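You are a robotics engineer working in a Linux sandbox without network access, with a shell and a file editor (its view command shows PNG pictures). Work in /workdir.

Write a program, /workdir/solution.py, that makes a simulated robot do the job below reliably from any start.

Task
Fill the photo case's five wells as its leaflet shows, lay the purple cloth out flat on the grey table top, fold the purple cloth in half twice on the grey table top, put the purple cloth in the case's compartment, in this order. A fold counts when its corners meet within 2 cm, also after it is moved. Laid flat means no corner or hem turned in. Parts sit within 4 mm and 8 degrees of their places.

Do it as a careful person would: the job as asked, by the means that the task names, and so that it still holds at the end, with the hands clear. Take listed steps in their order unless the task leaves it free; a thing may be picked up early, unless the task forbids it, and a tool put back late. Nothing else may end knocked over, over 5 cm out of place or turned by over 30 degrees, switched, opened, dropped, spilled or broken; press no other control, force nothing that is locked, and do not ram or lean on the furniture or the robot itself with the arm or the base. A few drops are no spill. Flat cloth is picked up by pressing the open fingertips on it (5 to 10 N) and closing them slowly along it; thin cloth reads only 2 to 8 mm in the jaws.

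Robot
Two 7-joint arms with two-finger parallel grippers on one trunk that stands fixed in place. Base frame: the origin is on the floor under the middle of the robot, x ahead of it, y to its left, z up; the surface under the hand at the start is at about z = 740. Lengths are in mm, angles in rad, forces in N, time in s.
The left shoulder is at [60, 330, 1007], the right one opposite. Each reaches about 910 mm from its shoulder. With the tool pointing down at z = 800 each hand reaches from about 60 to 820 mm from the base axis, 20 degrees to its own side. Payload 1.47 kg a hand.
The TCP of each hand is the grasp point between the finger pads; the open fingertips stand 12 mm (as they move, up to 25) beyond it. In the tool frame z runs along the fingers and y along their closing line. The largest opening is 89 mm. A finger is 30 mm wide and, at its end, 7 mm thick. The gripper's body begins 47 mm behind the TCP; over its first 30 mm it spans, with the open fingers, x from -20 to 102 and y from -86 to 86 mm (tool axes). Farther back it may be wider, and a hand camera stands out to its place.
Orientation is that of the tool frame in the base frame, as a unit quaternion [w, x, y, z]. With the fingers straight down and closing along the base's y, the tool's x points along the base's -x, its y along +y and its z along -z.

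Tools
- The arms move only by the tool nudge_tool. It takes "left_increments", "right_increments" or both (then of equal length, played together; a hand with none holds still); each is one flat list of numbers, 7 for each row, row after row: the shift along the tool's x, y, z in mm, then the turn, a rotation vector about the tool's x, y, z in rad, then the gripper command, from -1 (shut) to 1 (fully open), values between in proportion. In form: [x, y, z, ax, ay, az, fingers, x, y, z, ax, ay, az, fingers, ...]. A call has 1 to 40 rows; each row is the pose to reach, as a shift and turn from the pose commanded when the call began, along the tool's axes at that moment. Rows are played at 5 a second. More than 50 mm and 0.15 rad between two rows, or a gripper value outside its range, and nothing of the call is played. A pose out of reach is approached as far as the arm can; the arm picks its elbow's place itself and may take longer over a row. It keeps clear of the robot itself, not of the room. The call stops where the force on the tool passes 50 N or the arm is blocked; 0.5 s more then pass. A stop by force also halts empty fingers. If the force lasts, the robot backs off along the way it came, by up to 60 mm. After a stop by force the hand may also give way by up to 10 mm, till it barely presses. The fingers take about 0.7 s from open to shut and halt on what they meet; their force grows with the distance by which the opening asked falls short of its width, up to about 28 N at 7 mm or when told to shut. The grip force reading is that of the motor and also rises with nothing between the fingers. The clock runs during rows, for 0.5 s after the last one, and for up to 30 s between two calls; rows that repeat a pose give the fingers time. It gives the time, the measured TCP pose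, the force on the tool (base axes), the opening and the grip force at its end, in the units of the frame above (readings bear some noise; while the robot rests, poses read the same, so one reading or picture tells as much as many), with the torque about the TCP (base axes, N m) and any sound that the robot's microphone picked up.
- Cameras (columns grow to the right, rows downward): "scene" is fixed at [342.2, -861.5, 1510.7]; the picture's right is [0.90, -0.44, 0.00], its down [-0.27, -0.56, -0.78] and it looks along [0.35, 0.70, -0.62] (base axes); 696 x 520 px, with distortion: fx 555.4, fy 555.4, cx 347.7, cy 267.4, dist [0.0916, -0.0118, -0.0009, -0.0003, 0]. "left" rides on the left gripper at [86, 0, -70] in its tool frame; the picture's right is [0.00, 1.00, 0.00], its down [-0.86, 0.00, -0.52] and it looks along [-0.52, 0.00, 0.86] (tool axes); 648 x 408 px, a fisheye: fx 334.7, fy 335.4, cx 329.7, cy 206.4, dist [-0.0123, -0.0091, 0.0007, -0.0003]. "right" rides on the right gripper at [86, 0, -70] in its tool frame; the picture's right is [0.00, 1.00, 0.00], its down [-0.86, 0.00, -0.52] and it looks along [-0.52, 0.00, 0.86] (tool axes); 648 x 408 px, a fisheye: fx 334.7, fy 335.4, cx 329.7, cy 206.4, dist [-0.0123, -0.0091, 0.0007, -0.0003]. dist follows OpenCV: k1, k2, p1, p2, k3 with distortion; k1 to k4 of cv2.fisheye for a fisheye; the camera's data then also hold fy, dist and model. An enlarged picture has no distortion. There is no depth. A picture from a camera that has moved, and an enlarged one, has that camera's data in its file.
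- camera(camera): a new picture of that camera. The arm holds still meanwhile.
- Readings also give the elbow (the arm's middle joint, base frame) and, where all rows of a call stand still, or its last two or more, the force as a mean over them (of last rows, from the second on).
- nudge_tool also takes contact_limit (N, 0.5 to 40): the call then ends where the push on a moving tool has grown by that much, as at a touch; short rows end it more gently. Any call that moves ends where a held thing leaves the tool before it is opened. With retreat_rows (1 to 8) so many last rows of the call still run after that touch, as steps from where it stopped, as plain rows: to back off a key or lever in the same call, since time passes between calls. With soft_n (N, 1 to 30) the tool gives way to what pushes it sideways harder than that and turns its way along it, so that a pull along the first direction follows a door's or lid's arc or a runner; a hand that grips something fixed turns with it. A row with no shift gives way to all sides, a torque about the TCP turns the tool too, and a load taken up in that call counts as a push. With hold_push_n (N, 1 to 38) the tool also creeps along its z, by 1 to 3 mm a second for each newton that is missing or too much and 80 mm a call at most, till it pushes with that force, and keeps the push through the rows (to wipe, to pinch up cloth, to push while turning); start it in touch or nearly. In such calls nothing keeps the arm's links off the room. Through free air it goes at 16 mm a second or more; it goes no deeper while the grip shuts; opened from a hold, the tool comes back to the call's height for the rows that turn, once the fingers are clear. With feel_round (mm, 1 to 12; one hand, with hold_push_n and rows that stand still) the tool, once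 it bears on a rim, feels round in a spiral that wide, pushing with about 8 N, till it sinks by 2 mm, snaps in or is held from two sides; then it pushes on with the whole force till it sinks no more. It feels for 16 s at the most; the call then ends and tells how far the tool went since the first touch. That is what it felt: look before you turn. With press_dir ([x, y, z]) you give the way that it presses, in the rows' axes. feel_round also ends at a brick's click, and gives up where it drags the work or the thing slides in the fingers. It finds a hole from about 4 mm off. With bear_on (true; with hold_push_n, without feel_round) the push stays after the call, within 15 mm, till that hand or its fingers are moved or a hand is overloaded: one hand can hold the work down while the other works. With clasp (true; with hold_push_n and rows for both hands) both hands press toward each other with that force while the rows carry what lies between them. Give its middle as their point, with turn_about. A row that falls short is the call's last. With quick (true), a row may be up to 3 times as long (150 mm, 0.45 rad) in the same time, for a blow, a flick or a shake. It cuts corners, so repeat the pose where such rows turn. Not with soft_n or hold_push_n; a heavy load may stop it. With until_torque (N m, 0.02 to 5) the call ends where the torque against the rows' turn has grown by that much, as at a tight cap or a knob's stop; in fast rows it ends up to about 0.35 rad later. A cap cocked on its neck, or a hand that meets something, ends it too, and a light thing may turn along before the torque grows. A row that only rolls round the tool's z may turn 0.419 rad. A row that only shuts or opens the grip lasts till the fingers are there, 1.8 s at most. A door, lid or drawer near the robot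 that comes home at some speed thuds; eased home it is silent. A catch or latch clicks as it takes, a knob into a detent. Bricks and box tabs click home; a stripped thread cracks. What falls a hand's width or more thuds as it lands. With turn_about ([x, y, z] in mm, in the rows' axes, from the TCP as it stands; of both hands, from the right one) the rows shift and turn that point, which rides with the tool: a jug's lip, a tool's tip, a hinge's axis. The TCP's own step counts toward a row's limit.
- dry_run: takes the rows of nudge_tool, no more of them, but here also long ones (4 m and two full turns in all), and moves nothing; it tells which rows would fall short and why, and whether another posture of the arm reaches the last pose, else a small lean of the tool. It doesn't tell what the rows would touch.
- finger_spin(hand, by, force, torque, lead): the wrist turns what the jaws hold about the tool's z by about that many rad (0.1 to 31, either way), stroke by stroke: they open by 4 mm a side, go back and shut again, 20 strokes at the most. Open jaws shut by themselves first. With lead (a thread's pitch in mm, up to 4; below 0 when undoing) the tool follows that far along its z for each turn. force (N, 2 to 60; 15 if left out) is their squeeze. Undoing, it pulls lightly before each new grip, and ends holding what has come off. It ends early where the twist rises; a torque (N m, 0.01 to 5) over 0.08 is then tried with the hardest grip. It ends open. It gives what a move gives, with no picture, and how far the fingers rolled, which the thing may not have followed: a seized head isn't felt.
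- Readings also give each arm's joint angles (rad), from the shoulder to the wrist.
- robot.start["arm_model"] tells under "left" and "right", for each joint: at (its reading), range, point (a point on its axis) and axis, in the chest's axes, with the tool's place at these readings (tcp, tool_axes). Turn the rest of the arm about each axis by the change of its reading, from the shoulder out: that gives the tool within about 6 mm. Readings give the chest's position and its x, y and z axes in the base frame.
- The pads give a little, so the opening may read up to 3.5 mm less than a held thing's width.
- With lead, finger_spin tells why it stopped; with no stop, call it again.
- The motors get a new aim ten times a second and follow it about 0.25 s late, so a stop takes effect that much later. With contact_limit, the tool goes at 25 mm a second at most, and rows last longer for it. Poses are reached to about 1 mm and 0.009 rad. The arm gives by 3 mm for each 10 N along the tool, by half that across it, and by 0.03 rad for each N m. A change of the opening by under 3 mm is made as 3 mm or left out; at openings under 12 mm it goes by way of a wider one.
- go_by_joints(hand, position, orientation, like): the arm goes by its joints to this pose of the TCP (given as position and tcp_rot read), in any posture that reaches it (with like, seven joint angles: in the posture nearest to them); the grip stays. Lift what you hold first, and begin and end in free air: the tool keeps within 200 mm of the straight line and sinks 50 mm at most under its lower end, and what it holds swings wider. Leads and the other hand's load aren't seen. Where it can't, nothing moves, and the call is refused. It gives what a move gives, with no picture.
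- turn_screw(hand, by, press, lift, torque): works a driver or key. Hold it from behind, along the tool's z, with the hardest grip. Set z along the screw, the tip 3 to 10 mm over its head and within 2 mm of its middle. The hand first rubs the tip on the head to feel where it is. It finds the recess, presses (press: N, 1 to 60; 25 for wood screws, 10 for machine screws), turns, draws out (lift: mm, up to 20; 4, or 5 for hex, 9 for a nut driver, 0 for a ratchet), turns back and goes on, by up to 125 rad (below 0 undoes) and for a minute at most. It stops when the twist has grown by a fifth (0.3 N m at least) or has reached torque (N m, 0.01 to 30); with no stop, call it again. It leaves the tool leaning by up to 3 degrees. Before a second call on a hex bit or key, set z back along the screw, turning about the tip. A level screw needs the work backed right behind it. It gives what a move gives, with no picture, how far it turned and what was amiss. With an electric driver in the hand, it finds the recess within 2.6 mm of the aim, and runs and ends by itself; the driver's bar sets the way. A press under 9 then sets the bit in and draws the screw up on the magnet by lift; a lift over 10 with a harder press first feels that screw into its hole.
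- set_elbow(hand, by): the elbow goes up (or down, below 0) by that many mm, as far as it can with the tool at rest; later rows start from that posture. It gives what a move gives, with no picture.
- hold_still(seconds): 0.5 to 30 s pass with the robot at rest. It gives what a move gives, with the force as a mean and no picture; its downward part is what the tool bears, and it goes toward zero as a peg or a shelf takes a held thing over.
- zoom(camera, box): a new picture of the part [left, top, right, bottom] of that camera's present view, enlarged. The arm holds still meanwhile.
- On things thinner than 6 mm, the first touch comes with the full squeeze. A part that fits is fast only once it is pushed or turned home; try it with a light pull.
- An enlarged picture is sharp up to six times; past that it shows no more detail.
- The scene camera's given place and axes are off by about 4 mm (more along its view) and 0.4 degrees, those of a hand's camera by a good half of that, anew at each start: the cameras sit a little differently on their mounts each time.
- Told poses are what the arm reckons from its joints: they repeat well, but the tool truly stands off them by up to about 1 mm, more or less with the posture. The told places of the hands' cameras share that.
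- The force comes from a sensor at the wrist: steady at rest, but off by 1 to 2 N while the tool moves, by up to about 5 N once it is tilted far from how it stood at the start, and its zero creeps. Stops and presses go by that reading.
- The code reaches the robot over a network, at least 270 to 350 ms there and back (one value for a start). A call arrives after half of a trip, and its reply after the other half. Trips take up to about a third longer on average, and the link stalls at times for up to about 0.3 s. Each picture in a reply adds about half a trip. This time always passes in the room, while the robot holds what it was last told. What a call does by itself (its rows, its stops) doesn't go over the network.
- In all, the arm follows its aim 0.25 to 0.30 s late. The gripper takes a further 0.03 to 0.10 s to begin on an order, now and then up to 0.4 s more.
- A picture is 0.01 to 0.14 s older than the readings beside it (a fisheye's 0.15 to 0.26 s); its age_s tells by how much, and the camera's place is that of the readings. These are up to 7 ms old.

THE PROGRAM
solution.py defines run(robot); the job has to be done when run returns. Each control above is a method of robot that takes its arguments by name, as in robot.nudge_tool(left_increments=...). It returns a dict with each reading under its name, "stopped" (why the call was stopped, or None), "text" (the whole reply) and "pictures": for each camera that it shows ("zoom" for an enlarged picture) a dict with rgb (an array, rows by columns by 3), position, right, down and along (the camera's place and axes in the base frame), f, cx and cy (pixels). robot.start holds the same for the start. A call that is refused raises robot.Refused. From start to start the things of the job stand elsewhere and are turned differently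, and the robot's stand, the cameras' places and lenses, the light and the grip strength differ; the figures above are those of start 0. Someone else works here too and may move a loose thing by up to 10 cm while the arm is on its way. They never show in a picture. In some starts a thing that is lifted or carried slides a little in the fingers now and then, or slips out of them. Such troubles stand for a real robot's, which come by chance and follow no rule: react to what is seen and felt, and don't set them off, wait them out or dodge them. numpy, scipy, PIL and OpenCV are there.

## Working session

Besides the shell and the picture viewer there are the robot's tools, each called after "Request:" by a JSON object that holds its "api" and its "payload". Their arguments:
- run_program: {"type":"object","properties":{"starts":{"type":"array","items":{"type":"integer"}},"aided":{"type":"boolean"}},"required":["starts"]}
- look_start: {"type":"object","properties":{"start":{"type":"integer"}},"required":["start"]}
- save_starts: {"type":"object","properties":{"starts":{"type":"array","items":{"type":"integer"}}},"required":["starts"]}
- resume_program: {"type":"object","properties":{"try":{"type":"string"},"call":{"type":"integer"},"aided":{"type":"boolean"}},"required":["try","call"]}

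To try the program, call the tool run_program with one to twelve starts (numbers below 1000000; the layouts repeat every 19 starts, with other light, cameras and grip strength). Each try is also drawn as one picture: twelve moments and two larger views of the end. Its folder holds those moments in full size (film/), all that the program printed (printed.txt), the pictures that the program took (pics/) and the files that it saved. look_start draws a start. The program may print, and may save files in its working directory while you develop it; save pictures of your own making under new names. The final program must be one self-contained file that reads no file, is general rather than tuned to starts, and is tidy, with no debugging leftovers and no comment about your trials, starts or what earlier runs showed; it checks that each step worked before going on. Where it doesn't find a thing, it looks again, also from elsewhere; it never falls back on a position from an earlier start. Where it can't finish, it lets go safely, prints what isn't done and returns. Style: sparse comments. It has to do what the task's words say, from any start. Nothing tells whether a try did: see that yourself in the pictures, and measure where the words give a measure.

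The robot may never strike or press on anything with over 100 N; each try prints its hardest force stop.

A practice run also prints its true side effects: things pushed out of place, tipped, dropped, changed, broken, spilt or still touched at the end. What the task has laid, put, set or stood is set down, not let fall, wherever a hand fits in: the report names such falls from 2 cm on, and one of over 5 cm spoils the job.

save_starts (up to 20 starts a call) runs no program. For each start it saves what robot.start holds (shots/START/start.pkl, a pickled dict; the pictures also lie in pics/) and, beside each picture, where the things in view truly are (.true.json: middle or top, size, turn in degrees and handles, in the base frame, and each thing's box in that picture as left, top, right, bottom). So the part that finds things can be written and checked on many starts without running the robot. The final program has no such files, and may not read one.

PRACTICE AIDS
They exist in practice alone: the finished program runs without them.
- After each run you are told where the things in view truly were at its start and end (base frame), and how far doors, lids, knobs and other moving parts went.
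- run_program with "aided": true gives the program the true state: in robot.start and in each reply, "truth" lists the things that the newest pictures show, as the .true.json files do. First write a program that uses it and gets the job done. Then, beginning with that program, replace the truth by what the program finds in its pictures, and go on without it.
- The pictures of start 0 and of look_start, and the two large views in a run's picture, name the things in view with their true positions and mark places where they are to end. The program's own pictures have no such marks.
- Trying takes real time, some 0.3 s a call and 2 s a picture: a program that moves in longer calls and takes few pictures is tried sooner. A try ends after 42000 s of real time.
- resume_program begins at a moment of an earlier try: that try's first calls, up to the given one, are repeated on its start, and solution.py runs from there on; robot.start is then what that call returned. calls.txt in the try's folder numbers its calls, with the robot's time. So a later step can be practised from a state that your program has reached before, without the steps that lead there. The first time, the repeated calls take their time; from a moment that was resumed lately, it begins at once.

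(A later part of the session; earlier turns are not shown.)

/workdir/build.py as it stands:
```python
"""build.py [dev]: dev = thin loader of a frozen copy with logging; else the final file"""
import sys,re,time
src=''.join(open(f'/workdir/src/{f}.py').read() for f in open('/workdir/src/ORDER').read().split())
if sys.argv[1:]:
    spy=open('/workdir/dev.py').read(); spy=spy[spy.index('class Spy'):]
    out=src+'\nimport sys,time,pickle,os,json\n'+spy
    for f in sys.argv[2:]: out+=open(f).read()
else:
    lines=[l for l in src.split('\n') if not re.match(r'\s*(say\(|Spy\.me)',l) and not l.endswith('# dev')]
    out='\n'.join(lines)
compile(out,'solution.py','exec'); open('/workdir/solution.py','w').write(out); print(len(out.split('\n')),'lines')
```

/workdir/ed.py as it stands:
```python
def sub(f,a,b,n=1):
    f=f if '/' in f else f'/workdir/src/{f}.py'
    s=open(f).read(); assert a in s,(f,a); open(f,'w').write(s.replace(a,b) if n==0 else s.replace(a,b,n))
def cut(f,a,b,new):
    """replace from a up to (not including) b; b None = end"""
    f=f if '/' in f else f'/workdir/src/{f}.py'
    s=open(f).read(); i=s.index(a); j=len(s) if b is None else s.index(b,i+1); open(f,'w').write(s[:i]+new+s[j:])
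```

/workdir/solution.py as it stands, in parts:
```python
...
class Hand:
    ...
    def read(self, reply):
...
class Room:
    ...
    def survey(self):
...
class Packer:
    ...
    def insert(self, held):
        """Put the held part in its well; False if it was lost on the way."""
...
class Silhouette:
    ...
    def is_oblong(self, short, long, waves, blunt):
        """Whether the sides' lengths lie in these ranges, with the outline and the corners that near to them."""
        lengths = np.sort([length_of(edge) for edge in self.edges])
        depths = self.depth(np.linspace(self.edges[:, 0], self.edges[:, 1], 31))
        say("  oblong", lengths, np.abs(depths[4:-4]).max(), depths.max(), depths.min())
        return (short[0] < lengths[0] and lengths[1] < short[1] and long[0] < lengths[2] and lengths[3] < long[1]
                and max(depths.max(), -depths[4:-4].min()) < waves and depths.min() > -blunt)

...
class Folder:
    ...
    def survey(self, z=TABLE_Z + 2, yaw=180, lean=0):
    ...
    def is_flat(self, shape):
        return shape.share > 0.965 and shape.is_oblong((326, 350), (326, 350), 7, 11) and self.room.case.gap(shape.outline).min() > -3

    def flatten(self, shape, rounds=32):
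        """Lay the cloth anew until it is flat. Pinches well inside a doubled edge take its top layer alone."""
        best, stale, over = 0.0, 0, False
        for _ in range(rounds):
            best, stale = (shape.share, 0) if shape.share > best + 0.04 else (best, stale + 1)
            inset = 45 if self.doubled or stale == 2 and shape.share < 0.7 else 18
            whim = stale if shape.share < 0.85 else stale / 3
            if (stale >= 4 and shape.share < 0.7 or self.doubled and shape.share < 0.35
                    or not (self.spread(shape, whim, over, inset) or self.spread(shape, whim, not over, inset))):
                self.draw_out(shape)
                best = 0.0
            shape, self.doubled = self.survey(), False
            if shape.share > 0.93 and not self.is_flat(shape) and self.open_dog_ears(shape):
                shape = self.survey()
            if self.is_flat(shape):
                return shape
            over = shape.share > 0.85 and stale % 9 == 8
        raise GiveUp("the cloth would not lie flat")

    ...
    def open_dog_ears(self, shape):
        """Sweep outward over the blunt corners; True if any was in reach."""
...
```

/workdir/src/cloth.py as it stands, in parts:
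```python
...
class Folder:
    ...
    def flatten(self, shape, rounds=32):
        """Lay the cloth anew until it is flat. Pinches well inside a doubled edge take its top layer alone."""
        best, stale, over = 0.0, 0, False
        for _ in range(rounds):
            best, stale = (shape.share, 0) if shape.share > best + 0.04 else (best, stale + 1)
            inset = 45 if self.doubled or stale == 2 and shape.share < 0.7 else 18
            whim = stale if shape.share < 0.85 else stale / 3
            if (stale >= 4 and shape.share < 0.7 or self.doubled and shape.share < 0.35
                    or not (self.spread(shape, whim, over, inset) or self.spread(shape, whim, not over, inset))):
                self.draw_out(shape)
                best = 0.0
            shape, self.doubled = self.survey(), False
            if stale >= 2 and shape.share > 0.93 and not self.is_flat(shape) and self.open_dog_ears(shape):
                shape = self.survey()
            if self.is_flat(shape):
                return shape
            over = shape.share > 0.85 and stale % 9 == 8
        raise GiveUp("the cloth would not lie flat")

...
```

View /workdir/v/a.png

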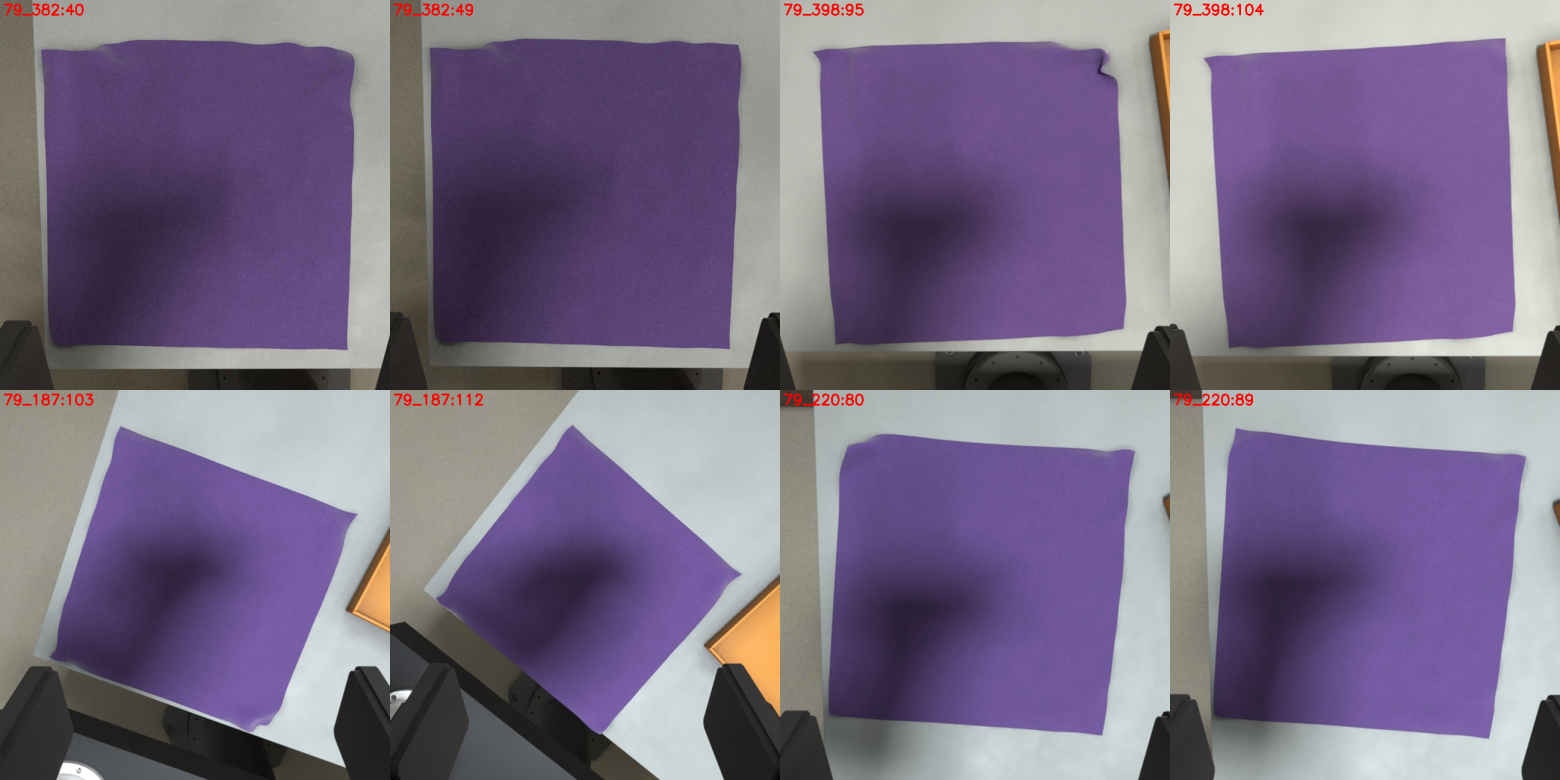

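```bash
cd /workdir && cat > v/p93.py <<'EOF'
import sys; sys.path.insert(0,'/workdir')
from ed import *
sub('cloth','''            if stale >= 2 and shape.share > 0.93 and not self.is_flat(shape) and self.open_dog_ears(shape):
                shape = self.survey()
''','')
sub('cloth','''            inset = 45 if self.doubled or stale == 2''','''            if shape.share > 0.94 and shape.is_oblong((320, 356), (320, 356), 9, 19 + 3 * stale) and self.open_dog_ears(shape):
                shape = self.survey()
                if self.is_flat(shape):
                    return shape
            inset = 45 if self.doubled or stale == 2''')
sub('cloth','(326, 350), (326, 350), 7, 11','(326, 353), (326, 353), 7, 11')
EOF
python3 v/p93.py && python3 build.py && cp solution.py v/final_080.py && diff v/final_075.py solution.py; python3 -m pyflakes solution.py 2>&1 | head; grep -n -E "say\(|Spy|# dev|truth|open\(|pickle" solution.py | head; awk 'length>150' solution.py | wc -l
```

```text
2413 lines
1714a1715,1716
> SWEEP_OPENING = 80.0
> SKIM = 2.5
2028c2030
<         return shape.share > 0.965 and shape.is_oblong((326, 350), (326, 350), 7, 11) and self.room.case.gap(shape.outline).min() > -3
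---
>         return shape.share > 0.965 and shape.is_oblong((326, 353), (326, 353), 7, 11) and self.room.case.gap(shape.outline).min() > -3
2030c2032
<     def flatten(self, shape, rounds=24):
---
>     def flatten(self, shape, rounds=32):
2034a2037,2040
>             if shape.share > 0.94 and shape.is_oblong((320, 356), (320, 356), 9, 19 + 3 * stale) and self.open_dog_ears(shape):
>                 shape = self.survey()
>                 if self.is_flat(shape):
>                     return shape
2082a2089,2114
> 
>     def sweep(self, hand, position, rot, inward):
>         """Pin the cloth with the inner fingertip and open the jaws, so that the outer one skims it; the pose is that at the end."""
>         def pin(width):
>             return [0, np.sign(rot[:, 1] @ inward) * (width / 2 + 4), tip_length(width)]
> 
>         widths = 18 + (SWEEP_OPENING - 18) * ramp(np.arange(15), 2, 13)
>         leant = [turn(np.cross(UP, inward), np.degrees(SKIM / (width + 7))) @ rot for width in widths]
>         rows = [(position + rot @ pin(SWEEP_OPENING) - axes @ pin(width), axes, width) for axes, width in zip(leant, widths)]
>         if self.approach({hand: (rows[0][0] + HOVER * UP, *rows[0][1:])}, None):
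>             if self.lower({hand: rows}):
>                 self.robot.play({hand: [(hand.pos + row[0] - rows[0][0], *row[1:]) for row in rows]}, hold_push_n=PINCH_FORCE)
>             self.release([hand], hand.opening)
> 
>     def open_dog_ears(self, shape):
>         """Sweep outward over the blunt corners; True if any was in reach."""
>         swept = False
>         for corner in shape.edges[:, 0]:
>             inward, depth = unit(shape.centre - corner), -shape.depth(corner)
>             middle = corner + (2 * depth - 8) * inward
>             way = 8 < depth < 32 and self.stroke(middle, middle, [bearing(inward)], SWEEP_OPENING)
>             if way:
>                 (hand, ((position, rot, _), _)), = way[1].items()
>                 self.sweep(hand, position, rot, at(inward, 0))
>                 swept = True
>         return swept
python3.13: No module named pyflakes
3
```

```bash
cd /workdir && python3 - <<'EOF'
import ast,re,collections
s=open('solution.py').read(); t=ast.parse(s)
uses=collections.Counter([n.id for n in ast.walk(t) if isinstance(n,ast.Name) and isinstance(n.ctx,ast.Load)]+[n.attr for n in ast.walk(t) if isinstance(n,ast.Attribute) and isinstance(n.ctx,ast.Load)])
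defs=[n.name for n in ast.walk(t) if isinstance(n,(ast.FunctionDef,ast.ClassDef))]+[n.id for n in ast.walk(t) if isinstance(n,ast.Name) and isinstance(n.ctx,ast.Store)]+[n.attr for n in ast.walk(t) if isinstance(n,ast.Attribute) and isinstance(n.ctx,ast.Store)]+[a.asname or a.name for n in ast.walk(t) if isinstance(n,(ast.Import,ast.ImportFrom)) for a in n.names]
print(sorted({d for d in defs if not uses[d]}))
print([l.strip() for l in s.split('\n') if '#' in l and not l.startswith('# ---')])
print([l.strip()[:90] for l in s.split('\n') if 'print(' in l])
EOF
```

```text
['_', '__init__']
["# Radians to spare before a joint's end or a singularity.", "# In the leaflet's order; each stands upright in the well of its own width.", '# ---- looking', '# ---- planning', '# ---- moving', '# ---- looking', '# ---- moving', '# ---- laying it flat', '# In a heap the folds make smooth outlines, and a gathered hem a frilly one.', '# ---- folding', '# ---- putting it in the case', '# Dragged cloth follows like a trailer with its axle behind the middle.']
['print("Done: the wells are filled and the cloth lies folded in the compartment.")', 'print(f"Stopped: {trouble}. Not done: {\', \'.join(STEPS[job.done:] or STEPS[:1])}.")']
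```

Request:
{"api": "run_program", "payload": {"starts": [249,250,251,252,253,254,255,256,257,258,259,266], "aided": false}}

```text
start 249: the program ran to its end; ended at 963 s after 401 calls; force stops 0; side effects: none; picture: runs/080_start249/film.png
truly, at the start (base frame, mm): orange photo case middle [480.0, -259.0, 753.0], turned -80.0 degrees; puck light middle [572.0, -470.0, 765.0], turned -87.0 degrees; macro lens middle [322.0, -484.0, 768.0], turned -87.0 degrees; ball head middle [386.0, -481.0, 777.0], turned -87.0 degrees; putty pot middle [463.0, -485.0, 767.0], turned -143.0 degrees; lens spray middle [414.0, -410.0, 762.0], turned -175.0 degrees; purple cloth middle [369.0, -30.0, 757.0], its own corners [[383.0, 95.0, 741.0], [422.0, -28.0, 741.0], [264.0, -122.0, 757.0], [232.0, -77.0, 723.0]], 29% lying open; grey table top top [649.0, -110.0, 740.0], turned 90.0 degrees; case's compartment top [535.0, -250.0, 745.0], turned -80.0 degrees; narrow plywood board middle [454.0, -477.0, 744.0], turned -87.0 degrees; cross coupler middle [595.0, -635.0, 753.0], turned -45.0 degrees; nylon spacer middle [690.0, -630.0, 758.0], turned -90.0 degrees; nylon spacer middle [690.0, -660.0, 758.0], turned -90.0 degrees; teal gear motor middle [595.0, -736.0, 758.0], turned -90.0 degrees; pin rack middle [690.0, -675.0, 747.0], turned -90.0 degrees; brass thumb nut middle [690.0, -690.0, 754.0], turned -90.0 degrees
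truly, at the end (base frame, mm): orange photo case middle [481.0, -260.0, 753.0], turned -80.0 degrees; puck light middle [363.0, -212.0, 768.0], turned -56.0 degrees; macro lens middle [349.0, -282.0, 771.0], turned -44.0 degrees; ball head middle [408.0, -280.0, 780.0], turned -86.0 degrees; putty pot middle [360.0, -351.0, 770.0], turned -69.0 degrees; lens spray middle [418.0, -342.0, 783.0], turned 178.0 degrees; purple cloth middle [530.0, -248.0, 747.0], its own corners [[434.0, -183.0, 748.0], [437.0, -179.0, 746.0], [435.0, -182.0, 746.0], [435.0, -184.0, 749.0]], 27% lying open; grey table top top [649.0, -110.0, 740.0], turned 90.0 degrees; case's compartment top [536.0, -250.0, 745.0], turned -80.0 degrees; narrow plywood board middle [454.0, -477.0, 744.0], turned -87.0 degrees; cross coupler middle [595.0, -635.0, 753.0], turned -45.0 degrees
Done: the wells are filled and the cloth lies folded in the compartment.

start 250: the program ran to its end; ended at 1059 s after 442 calls; force stops 0; side effects: none; picture: runs/080_start250/film.png
truly, at the start (base frame, mm): orange photo case middle [478.0, -64.0, 753.0], turned -26.0 degrees; puck light middle [455.0, -406.0, 765.0], turned -51.0 degrees; macro lens middle [288.0, -347.0, 768.0], turned 82.0 degrees; ball head middle [282.0, -410.0, 777.0], turned 7.0 degrees; putty pot middle [458.0, -302.0, 756.0], turned 6.0 degrees; lens spray middle [357.0, -366.0, 780.0], turned -177.0 degrees; purple cloth middle [359.0, 141.0, 759.0], its own corners [[376.0, 259.0, 741.0], [438.0, 158.0, 741.0], [296.0, 77.0, 762.0], [389.0, 100.0, 791.0]], 22% lying open; grey table top top [599.0, -10.0, 740.0], turned 90.0 degrees; case's compartment top [503.0, -13.0, 745.0], turned -26.0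 degrees; photo kit leaflet middle [831.0, -189.0, 873.0], turned -84.0 degrees; narrow plywood board middle [405.0, -375.0, 744.0], turned -90.0 degrees; cross coupler middle [545.0, -535.0, 753.0], turned -45.0 degrees; nylon spacer middle [640.0, -530.0, 758.0], turned -90.0 degrees; roller post middle [715.0, -508.0, 760.0], turned -90.0 degrees; nylon spacer middle [640.0, -560.0, 758.0], turned -90.0 degrees; roller post middle [715.0, -556.0, 760.0], turned -90.0 degrees
truly, at the end (base frame, mm): orange photo case middle [479.0, -116.0, 753.0], turned -8.0 degrees; puck light middle [397.0, -214.0, 768.0], turned 6.0 degrees; macro lens middle [459.0, -248.0, 771.0], turned 160.0 degrees; ball head middle [476.0, -191.0, 780.0], turned 95.0 degrees; putty pot middle [528.0, -260.0, 770.0], turned 79.0 degrees; lens spray middle [537.0, -201.0, 783.0], turned -145.0 degrees; purple cloth middle [493.0, -55.0, 748.0], its own corners [[437.0, 44.0, 746.0], [436.0, 43.0, 748.0], [437.0, 46.0, 749.0], [438.0, 41.0, 746.0]], 26% lying open; grey table top top [599.0, -10.0, 740.0], turned 90.0 degrees; case's compartment top [487.0, -60.0, 745.0], turned -8.0 degrees; narrow plywood board middle [405.0, -375.0, 744.0], turned -90.0 degrees; cross coupler middle [545.0, -535.0, 753.0], turned -45.0 degrees; teal gear motor middle [545.0, -636.0, 758.0], turned -90.0 degrees; nylon spacer middle [640.0, -530.0, 758.0], turned -90.0 degrees; nylon spacer middle [640.0, -560.0, 758.0], turned -90.0 degrees; brass thumb nut middle [640.0, -590.0, 754.0], turned -90.0 degrees; pin rack middle [640.0, -575.0, 747.0], turned -90.0 degrees
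Done: the wells are filled and the cloth lies folded in the compartment.

start 251: the program ran to its end; ended at 908 s after 371 calls; force stops 0; side effects: none; picture: runs/080_start251/film.png
truly, at the start (base frame, mm): orange photo case middle [520.0, -154.0, 753.0], turned -93.0 degrees; puck light middle [528.0, -390.0, 765.0], turned -93.0 degrees; macro lens middle [278.0, -377.0, 768.0], turned -93.0 degrees; ball head middle [342.0, -380.0, 777.0], turned -93.0 degrees; putty pot middle [454.0, -386.0, 767.0], turned -93.0 degrees; lens spray middle [378.0, -309.0, 751.0], turned 177.0 degrees; purple cloth middle [398.0, 168.0, 758.0], its own corners [[426.0, 287.0, 741.0], [479.0, 178.0, 741.0], [343.0, 120.0, 761.0], [383.0, 94.0, 757.0]], 23% lying open; grey table top top [599.0, -10.0, 740.0], turned 90.0 degrees; case's compartment top [576.0, -157.0, 745.0], turned -93.0 degrees; narrow plywood board middle [410.0, -384.0, 744.0], turned -93.0 degrees
truly, at the end (base frame, mm): orange photo case middle [520.0, -154.0, 753.0], turned -93.0 degrees; puck light middle [416.0, -81.0, 768.0], turned -33.0 degrees; macro lens middle [386.0, -146.0, 771.0], turned -47.0 degrees; ball head middle [444.0, -158.0, 780.0], turned -63.0 degrees; putty pot middle [382.0, -217.0, 770.0], turned -64.0 degrees; lens spray middle [441.0, -219.0, 783.0], turned 120.0 degrees; purple cloth middle [574.0, -154.0, 747.0], its own corners [[656.0, -80.0, 755.0], [656.0, -73.0, 746.0], [658.0, -73.0, 747.0], [658.0, -73.0, 755.0]], 26% lying open; grey table top top [599.0, -10.0, 740.0], turned 90.0 degrees; case's compartment top [576.0, -157.0, 745.0], turned -93.0 degrees; narrow plywood board middle [410.0, -384.0, 744.0], turned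 -93.0 degrees; cross coupler middle [545.0, -535.0, 753.0], turned -45.0 degrees; teal gear motor middle [545.0, -636.0, 758.0], turned -90.0 degrees; nylon spacer middle [640.0, -530.0, 758.0], turned -90.0 degrees; nylon spacer middle [640.0, -560.0, 758.0], turned -90.0 degrees; brass thumb nut middle [640.0, -590.0, 754.0], turned -90.0 degrees; pin rack middle [640.0, -575.0, 747.0], turned -90.0 degrees
Done: the wells are filled and the cloth lies folded in the compartment.

start 252: the program ran to its end; ended at 1725 s after 658 calls; force stops 0; side effects: none; picture: runs/080_start252/film.png
truly, at the start (base frame, mm): orange photo case middle [382.0, -108.0, 753.0], turned 10.0 degrees; puck light middle [524.0, -384.0, 765.0], turned -105.0 degrees; macro lens middle [278.0, -398.0, 768.0], turned -89.0 degrees; ball head middle [353.0, -347.0, 777.0], turned 7.0 degrees; putty pot middle [453.0, -371.0, 767.0], turned -89.0 degrees; lens spray middle [396.0, -372.0, 780.0], turned -89.0 degrees; purple cloth middle [376.0, 159.0, 761.0], its own corners [[392.0, 261.0, 741.0], [427.0, 128.0, 741.0], [279.0, 91.0, 769.0], [278.0, 98.0, 741.0]], 24% lying open; grey table top top [599.0, -10.0, 740.0], turned 90.0 degrees; case's compartment top [372.0, -53.0, 745.0], turned 10.0 degrees; narrow plywood board middle [409.0, -372.0, 744.0], turned -89.0 degrees; cross coupler middle [545.0, -535.0, 753.0], turned -45.0 degrees; nylon spacer middle [640.0, -530.0, 758.0], turned -90.0 degrees; photo kit leaflet middle [811.0, -215.0, 873.0], turned -98.0 degrees; nylon spacer middle [640.0, -560.0, 758.0], turned -90.0 degrees
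truly, at the end (base frame, mm): orange photo case middle [383.0, -108.0, 753.0], turned 10.0 degrees; puck light middle [336.0, -226.0, 768.0], turned -75.0 degrees; macro lens middle [409.0, -239.0, 771.0], turned -83.0 degrees; ball head middle [405.0, -181.0, 780.0], turned -64.0 degrees; putty pot middle [476.0, -228.0, 770.0], turned -74.0 degrees; lens spray middle [466.0, -170.0, 783.0], turned -44.0 degrees; purple cloth middle [376.0, -55.0, 748.0], its own corners [[440.0, 39.0, 756.0], [433.0, 33.0, 748.0], [450.0, 37.0, 748.0], [444.0, 33.0, 746.0]], 27% lying open; grey table top top [599.0, -10.0, 740.0], turned 90.0 degrees; case's compartment top [373.0, -53.0, 745.0], turned 10.0 degrees; narrow plywood board middle [409.0, -372.0, 744.0], turned -89.0 degrees; cross coupler middle [545.0, -535.0, 753.0], turned -45.0 degrees; teal gear motor middle [545.0, -636.0, 758.0], turned -90.0 degrees; nylon spacer middle [640.0, -530.0, 758.0], turned -90.0 degrees; nylon spacer middle [640.0, -560.0, 758.0], turned -90.0 degrees; brass thumb nut middle [640.0, -590.0, 754.0], turned -90.0 degrees; pin rack middle [640.0, -575.0, 747.0], turned -90.0 degrees
Done: the wells are filled and the cloth lies folded in the compartment.

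start 253: the program ran to its end; ended at 1421 s after 527 calls; force stops 0; side effects: none; picture: runs/080_start253/film.png
truly, at the start (base frame, mm): orange photo case middle [514.0, -195.0, 753.0], turned -104.0 degrees; puck light middle [578.0, -427.0, 765.0], turned -96.0 degrees; macro lens middle [331.0, -426.0, 768.0], turned -14.0 degrees; ball head middle [394.0, -436.0, 777.0], turned -147.0 degrees; putty pot middle [505.0, -419.0, 767.0], turned -96.0 degrees; lens spray middle [450.0, -428.0, 780.0], turned 75.0 degrees; purple cloth middle [400.0, 36.0, 761.0], its own corners [[368.0, 158.0, 741.0], [453.0, 47.0, 741.0], [312.0, -51.0, 745.0], [341.0, -30.0, 741.0]], 25% lying open; grey table top top [649.0, -60.0, 740.0], turned 90.0 degrees; case's compartment top [569.0, -209.0, 745.0], turned -104.0 degrees; narrow plywood board middle [461.0, -414.0, 744.0], turned -96.0 degrees
truly, at the end (base frame, mm): orange photo case middle [515.0, -196.0, 753.0], turned -104.0 degrees; puck light middle [426.0, -105.0, 768.0], turned -37.0 degrees; macro lens middle [385.0, -163.0, 771.0], turned 16.0 degrees; ball head middle [439.0, -186.0, 780.0], turned -117.0 degrees; putty pot middle [367.0, -231.0, 770.0], turned -54.0 degrees; lens spray middle [424.0, -245.0, 783.0], turned 90.0 degrees; purple cloth middle [559.0, -203.0, 748.0], its own corners [[496.0, -109.0, 746.0], [499.0, -112.0, 749.0], [494.0, -110.0, 747.0], [496.0, -107.0, 746.0]], 27% lying open; grey table top top [649.0, -60.0, 740.0], turned 90.0 degrees; case's compartment top [569.0, -209.0, 745.0], turned -104.0 degrees; narrow plywood board middle [461.0, -414.0, 744.0], turned -96.0 degrees; cross coupler middle [595.0, -585.0, 753.0], turned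 -45.0 degrees; teal gear motor middle [595.0, -686.0, 758.0], turned -90.0 degrees; nylon spacer middle [690.0, -580.0, 758.0], turned -90.0 degrees
Done: the wells are filled and the cloth lies folded in the compartment.

start 254: the program ran to its end; ended at 782 s after 312 calls; force stops 0; side effects: none; picture: runs/080_start254/film.png
truly, at the start (base frame, mm): orange photo case middle [445.0, -109.0, 753.0], turned -45.0 degrees; puck light middle [519.0, -400.0, 765.0], turned 2.0 degrees; macro lens middle [275.0, -394.0, 768.0], turned 136.0 degrees; ball head middle [337.0, -375.0, 777.0], turned -90.0 degrees; putty pot middle [438.0, -408.0, 767.0], turned 1.0 degrees; lens spray middle [410.0, -364.0, 780.0], turned -70.0 degrees; purple cloth middle [377.0, 144.0, 759.0], its own corners [[387.0, 256.0, 741.0], [435.0, 139.0, 741.0], [269.0, 68.0, 741.0], [364.0, 52.0, 782.0]], 23% lying open; grey table top top [599.0, -10.0, 740.0], turned 90.0 degrees; case's compartment top [485.0, -70.0, 745.0], turned -45.0 degrees; narrow plywood board middle [405.0, -375.0, 744.0], turned -90.0 degrees
truly, at the end (base frame, mm): orange photo case middle [445.0, -109.0, 753.0], turned -45.0 degrees; puck light middle [321.0, -137.0, 768.0], turned 48.0 degrees; macro lens middle [351.0, -203.0, 771.0], turned -179.0 degrees; ball head middle [397.0, -168.0, 780.0], turned -15.0 degrees; putty pot middle [398.0, -254.0, 770.0], turned 15.0 degrees; lens spray middle [441.0, -212.0, 783.0], turned -55.0 degrees; purple cloth middle [487.0, -62.0, 747.0], its own corners [[497.0, 55.0, 748.0], [501.0, 48.0, 749.0], [496.0, 53.0, 746.0], [494.0, 52.0, 747.0]], 27% lying open; grey table top top [599.0, -10.0, 740.0], turned 90.0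 degrees; case's compartment top [485.0, -70.0, 745.0], turned -45.0 degrees; narrow plywood board middle [405.0, -375.0, 744.0], turned -90.0 degrees; cross coupler middle [545.0, -535.0, 753.0], turned -45.0 degrees; teal gear motor middle [545.0, -636.0, 758.0], turned -90.0 degrees; nylon spacer middle [640.0, -530.0, 758.0], turned -90.0 degrees; nylon spacer middle [640.0, -560.0, 758.0], turned -90.0 degrees; brass thumb nut middle [640.0, -590.0, 754.0], turned -90.0 degrees; pin rack middle [640.0, -575.0, 747.0], turned -90.0 degrees
truly, parts that move: door lever turns from 0 (shut) to 40 (open) degrees: -0 at the start, -0 to -0 on the way, -0 at the end
Done: the wells are filled and the cloth lies folded in the compartment.

start 255: the program ran to its end; ended at 2074 s after 771 calls; force stops 0; side effects: none; picture: runs/080_start255/film.png
truly, at the start (base frame, mm): orange photo case middle [563.0, -163.0, 753.0], turned 89.0 degrees; puck light middle [625.0, -403.0, 765.0], turned -148.0 degrees; macro lens middle [373.0, -375.0, 768.0], turned -90.0 degrees; ball head middle [455.0, -292.0, 766.0], turned -69.0 degrees; putty pot middle [549.0, -375.0, 767.0], turned -90.0 degrees; lens spray middle [597.0, -299.0, 762.0], turned -177.0 degrees; purple cloth middle [420.0, 127.0, 758.0], its own corners [[447.0, 248.0, 741.0], [481.0, 125.0, 741.0], [297.0, 87.0, 760.0], [389.0, 33.0, 790.0]], 24% lying open; grey table top top [699.0, -10.0, 740.0], turned 90.0 degrees; case's compartment top [507.0, -162.0, 745.0], turned 89.0 degrees; narrow plywood board middle [505.0, -375.0, 744.0], turned -90.0 degrees
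truly, at the end (base frame, mm): orange photo case middle [563.0, -163.0, 753.0], turned 89.0 degrees; puck light middle [672.0, -233.0, 768.0], turned -119.0 degrees; macro lens middle [698.0, -166.0, 771.0], turned -135.0 degrees; ball head middle [640.0, -157.0, 780.0], turned -90.0 degrees; putty pot middle [699.0, -95.0, 770.0], turned -30.0 degrees; lens spray middle [641.0, -95.0, 783.0], turned -168.0 degrees; purple cloth middle [511.0, -156.0, 748.0], its own corners [[594.0, -73.0, 750.0], [592.0, -74.0, 746.0], [591.0, -140.0, 758.0], [585.0, -76.0, 756.0]], 26% lying open; grey table top top [699.0, -10.0, 740.0], turned 90.0 degrees; case's compartment top [507.0, -162.0, 745.0], turned 89.0 degrees; narrow plywood board middle [505.0, -375.0, 744.0], turned -90.0 degrees; cross coupler middle [645.0, -535.0, 753.0], turned -45.0 degrees; teal gear motor middle [645.0, -636.0, 758.0], turned -90.0 degrees
Done: the wells are filled and the cloth lies folded in the compartment.

start 256: the program ran to its end; ended at 815 s after 327 calls; force stops 0; side effects: none; picture: runs/080_start256/film.png
truly, at the start (base frame, mm): orange photo case middle [425.0, -301.0, 753.0], turned -75.0 degrees; puck light middle [523.0, -525.0, 765.0], turned -90.0 degrees; macro lens middle [279.0, -502.0, 768.0], turned -112.0 degrees; ball head middle [337.0, -525.0, 777.0], turned -90.0 degrees; putty pot middle [449.0, -525.0, 767.0], turned -90.0 degrees; lens spray middle [352.0, -456.0, 751.0], turned 137.0 degrees; purple cloth middle [388.0, 1.0, 760.0], its own corners [[395.0, 116.0, 741.0], [452.0, -10.0, 741.0], [312.0, -42.0, 741.0], [317.0, -38.0, 741.0]], 23% lying open; grey table top top [599.0, -160.0, 740.0], turned 90.0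 degrees; case's compartment top [479.0, -286.0, 745.0], turned -75.0 degrees; narrow plywood board middle [405.0, -525.0, 744.0], turned -90.0 degrees; cross coupler middle [545.0, -685.0, 753.0], turned -45.0 degrees
truly, at the end (base frame, mm): orange photo case middle [425.0, -300.0, 753.0], turned -75.0 degrees; puck light middle [303.0, -262.0, 768.0], turned -60.0 degrees; macro lens middle [297.0, -333.0, 771.0], turned 68.0 degrees; ball head middle [354.0, -327.0, 780.0], turned -45.0 degrees; putty pot middle [313.0, -401.0, 770.0], turned -74.0 degrees; lens spray middle [370.0, -388.0, 783.0], turned -92.0 degrees; purple cloth middle [476.0, -283.0, 747.0], its own corners [[530.0, -186.0, 748.0], [527.0, -189.0, 753.0], [538.0, -182.0, 746.0], [533.0, -181.0, 748.0]], 27% lying open; grey table top top [599.0, -160.0, 740.0], turned 90.0 degrees; case's compartment top [479.0, -286.0, 745.0], turned -75.0 degrees; narrow plywood board middle [406.0, -525.0, 744.0], turned -90.0 degrees; cross coupler middle [545.0, -685.0, 753.0], turned -45.0 degrees
Done: the wells are filled and the cloth lies folded in the compartment.

start 257: the program ran to its end; ended at 1127 s after 453 calls; force stops 0; side effects: none; picture: runs/080_start257/film.png
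truly, at the start (base frame, mm): orange photo case middle [591.0, -153.0, 753.0], turned 4.0 degrees; puck light middle [573.0, -442.0, 765.0], turned -121.0 degrees; macro lens middle [329.0, -397.0, 768.0], turned -96.0 degrees; ball head middle [392.0, -403.0, 777.0], turned -96.0 degrees; putty pot middle [504.0, -414.0, 767.0], turned -96.0 degrees; lens spray middle [447.0, -409.0, 780.0], turned -96.0 degrees; purple cloth middle [421.0, -7.0, 762.0], its own corners [[401.0, 100.0, 741.0], [488.0, 17.0, 741.0], [364.0, -54.0, 741.0], [450.0, -75.0, 767.0]], 20% lying open; grey table top top [649.0, -60.0, 740.0], turned 90.0 degrees; case's compartment top [588.0, -97.0, 745.0], turned 4.0 degrees; narrow plywood board middle [460.0, -410.0, 744.0], turned -96.0 degrees; cross coupler middle [595.0, -585.0, 753.0], turned -45.0 degrees; nylon spacer middle [690.0, -580.0, 758.0], turned -90.0 degrees
truly, at the end (base frame, mm): orange photo case middle [591.0, -153.0, 753.0], turned 4.0 degrees; puck light middle [530.0, -265.0, 768.0], turned -91.0 degrees; macro lens middle [601.0, -287.0, 771.0], turned -58.0 degrees; ball head middle [603.0, -228.0, 780.0], turned -80.0 degrees; putty pot middle [671.0, -284.0, 770.0], turned -94.0 degrees; lens spray middle [667.0, -224.0, 783.0], turned -21.0 degrees; purple cloth middle [586.0, -102.0, 747.0], its own corners [[661.0, -15.0, 754.0], [655.0, -18.0, 749.0], [662.0, -13.0, 752.0], [655.0, -14.0, 754.0]], 27% lying open; grey table top top [649.0, -60.0, 740.0], turned 90.0 degrees; case's compartment top [588.0, -97.0, 745.0], turned 4.0 degrees; narrow plywood board middle [460.0, -410.0, 744.0], turned -96.0 degrees; cross coupler middle [595.0, -585.0, 753.0], turned -45.0 degrees; teal gear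 motor middle [595.0, -686.0, 758.0], turned -90.0 degrees; nylon spacer middle [690.0, -580.0, 758.0], turned -90.0 degrees
Done: the wells are filled and the cloth lies folded in the compartment.

start 258: the program ran to its end; ended at 316 s after 156 calls; force stops 0; side effects: none; picture: runs/080_start258/film.png
truly, at the start (base frame, mm): orange photo case middle [492.0, -174.0, 753.0], turned -68.0 degrees; puck light middle [579.0, -443.0, 765.0], turned -8.0 degrees; macro lens middle [327.0, -437.0, 768.0], turned -85.0 degrees; ball head middle [391.0, -431.0, 777.0], turned -85.0 degrees; putty pot middle [503.0, -420.0, 767.0], turned -85.0 degrees; lens spray middle [449.0, -354.0, 751.0], turned -175.0 degrees; purple cloth middle [435.0, 158.0, 758.0], its own corners [[469.0, 264.0, 741.0], [489.0, 133.0, 741.0], [365.0, 131.0, 757.0], [344.0, 148.0, 741.0]], 25% lying open; grey table top top [649.0, -60.0, 740.0], turned 90.0 degrees; case's compartment top [544.0, -153.0, 745.0], turned -68.0 degrees; narrow plywood board middle [459.0, -425.0, 744.0], turned -85.0 degrees
truly, at the end (base frame, mm): orange photo case middle [492.0, -174.0, 753.0], turned -68.0 degrees; puck light middle [367.0, -152.0, 768.0], turned 53.0 degrees; macro lens middle [369.0, -225.0, 771.0], turned -84.0 degrees; ball head middle [426.0, -210.0, 780.0], turned -55.0 degrees; putty pot middle [394.0, -290.0, 770.0], turned -54.0 degrees; lens spray middle [653.0, 106.0, 751.0], turned 90.0 degrees; purple cloth middle [435.0, 158.0, 756.0], its own corners [[469.0, 264.0, 741.0], [489.0, 133.0, 741.0], [353.0, 132.0, 751.0], [347.0, 148.0, 741.0]], 26% lying open; grey table top top [649.0, -60.0, 740.0], turned 90.0 degrees; case's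 compartment top [544.0, -152.0, 745.0], turned -68.0 degrees; narrow plywood board middle [459.0, -425.0, 744.0], turned -85.0 degrees; cross coupler middle [595.0, -585.0, 753.0], turned -45.0 degrees; teal gear motor middle [595.0, -686.0, 758.0], turned -90.0 degrees
Stopped: there is no room to set the lens spray down. Not done: fill the wells, lay the cloth flat, fold the cloth, fold the cloth again, put the cloth in the compartment.

start 259: the program ran to its end; ended at 944 s after 388 calls; force stops 0; side effects: none; picture: runs/080_start259/film.png
truly, at the start (base frame, mm): orange photo case middle [577.0, -225.0, 753.0], turned -87.0 degrees; puck light middle [574.0, -439.0, 765.0], turned -93.0 degrees; macro lens middle [325.0, -426.0, 768.0], turned -93.0 degrees; ball head middle [392.0, -359.0, 754.0], turned 61.0 degrees; putty pot middle [511.0, -459.0, 767.0], turned -149.0 degrees; lens spray middle [453.0, -441.0, 780.0], turned 13.0 degrees; purple cloth middle [387.0, 87.0, 759.0], its own corners [[386.0, 209.0, 741.0], [445.0, 94.0, 741.0], [340.0, 42.0, 763.0], [365.0, -2.0, 762.0]], 22% lying open; grey table top top [649.0, -60.0, 740.0], turned 90.0 degrees; case's compartment top [633.0, -222.0, 745.0], turned -87.0 degrees; narrow plywood board middle [456.0, -433.0, 744.0], turned -93.0 degrees; photo kit leaflet middle [870.0, -230.0, 873.0], turned -92.0 degrees; cross coupler middle [595.0, -585.0, 753.0], turned -45.0 degrees; nylon spacer middle [690.0, -580.0, 758.0], turned -90.0 degrees
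truly, at the end (base frame, mm): orange photo case middle [577.0, -225.0, 753.0], turned -87.0 degrees; puck light middle [466.0, -161.0, 768.0], turned -33.0 degrees; macro lens middle [443.0, -229.0, 771.0], turned -80.0 degrees; ball head middle [503.0, -236.0, 780.0], turned -9.0 degrees; putty pot middle [446.0, -301.0, 770.0], turned -134.0 degrees; lens spray middle [505.0, -297.0, 783.0], turned 28.0 degrees; purple cloth middle [629.0, -214.0, 747.0], its own corners [[547.0, -131.0, 746.0], [552.0, -130.0, 746.0], [548.0, -134.0, 750.0], [548.0, -129.0, 749.0]], 27% lying open; grey table top top [649.0, -60.0, 740.0], turned 90.0 degrees; case's compartment top [633.0, -222.0, 745.0], turned -87.0 degrees; narrow plywood board middle [456.0, -433.0, 744.0], turned -93.0 degrees; cross coupler middle [595.0, -585.0, 753.0], turned -45.0 degrees; teal gear motor middle [595.0, -686.0, 758.0], turned -90.0 degrees; nylon spacer middle [690.0, -580.0, 758.0], turned -90.0 degrees
Done: the wells are filled and the cloth lies folded in the compartment.

start 266: the program ran to its end; ended at 895 s after 373 calls; force stops 0; side effects: none; picture: runs/080_start266/film.png
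truly, at the start (base frame, mm): orange photo case middle [561.0, -133.0, 753.0], turned -84.0 degrees; puck light middle [625.0, -392.0, 765.0], turned -102.0 degrees; macro lens middle [380.0, -341.0, 768.0], turned -102.0 degrees; ball head middle [435.0, -373.0, 777.0], turned 132.0 degrees; putty pot middle [562.0, -387.0, 767.0], turned -48.0 degrees; lens spray middle [497.0, -365.0, 780.0], turned -102.0 degrees; purple cloth middle [423.0, 136.0, 759.0], its own corners [[456.0, 253.0, 741.0], [487.0, 131.0, 741.0], [344.0, 104.0, 741.0], [334.0, 107.0, 741.0]], 25% lying open; grey table top top [699.0, -10.0, 740.0], turned 90.0 degrees; case's compartment top [617.0, -127.0, 745.0], turned -84.0 degrees; narrow plywood board middle [510.0, -368.0, 744.0], turned -102.0 degrees
truly, at the end (base frame, mm): orange photo case middle [561.0, -133.0, 753.0], turned -84.0 degrees; puck light middle [448.0, -77.0, 768.0], turned -44.0 degrees; macro lens middle [428.0, -148.0, 771.0], turned 39.0 degrees; ball head middle [487.0, -148.0, 780.0], turned 162.0 degrees; putty pot middle [435.0, -217.0, 770.0], turned -19.0 degrees; lens spray middle [493.0, -210.0, 783.0], turned -86.0 degrees; purple cloth middle [617.0, -127.0, 747.0], its own corners [[683.0, -36.0, 747.0], [688.0, -35.0, 755.0], [691.0, -39.0, 754.0], [683.0, -38.0, 746.0]], 26% lying open; grey table top top [699.0, -10.0, 740.0], turned 90.0 degrees; case's compartment top [617.0, -127.0, 745.0], turned -84.0 degrees; narrow plywood board middle [510.0, -368.0, 744.0], turned -102.0 degrees; cross coupler middle [645.0, -535.0, 753.0], turned -45.0 degrees; teal gear motor middle [645.0, -636.0, 758.0], turned -90.0 degrees
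Done: the wells are filled and the cloth lies folded in the compartment.
```

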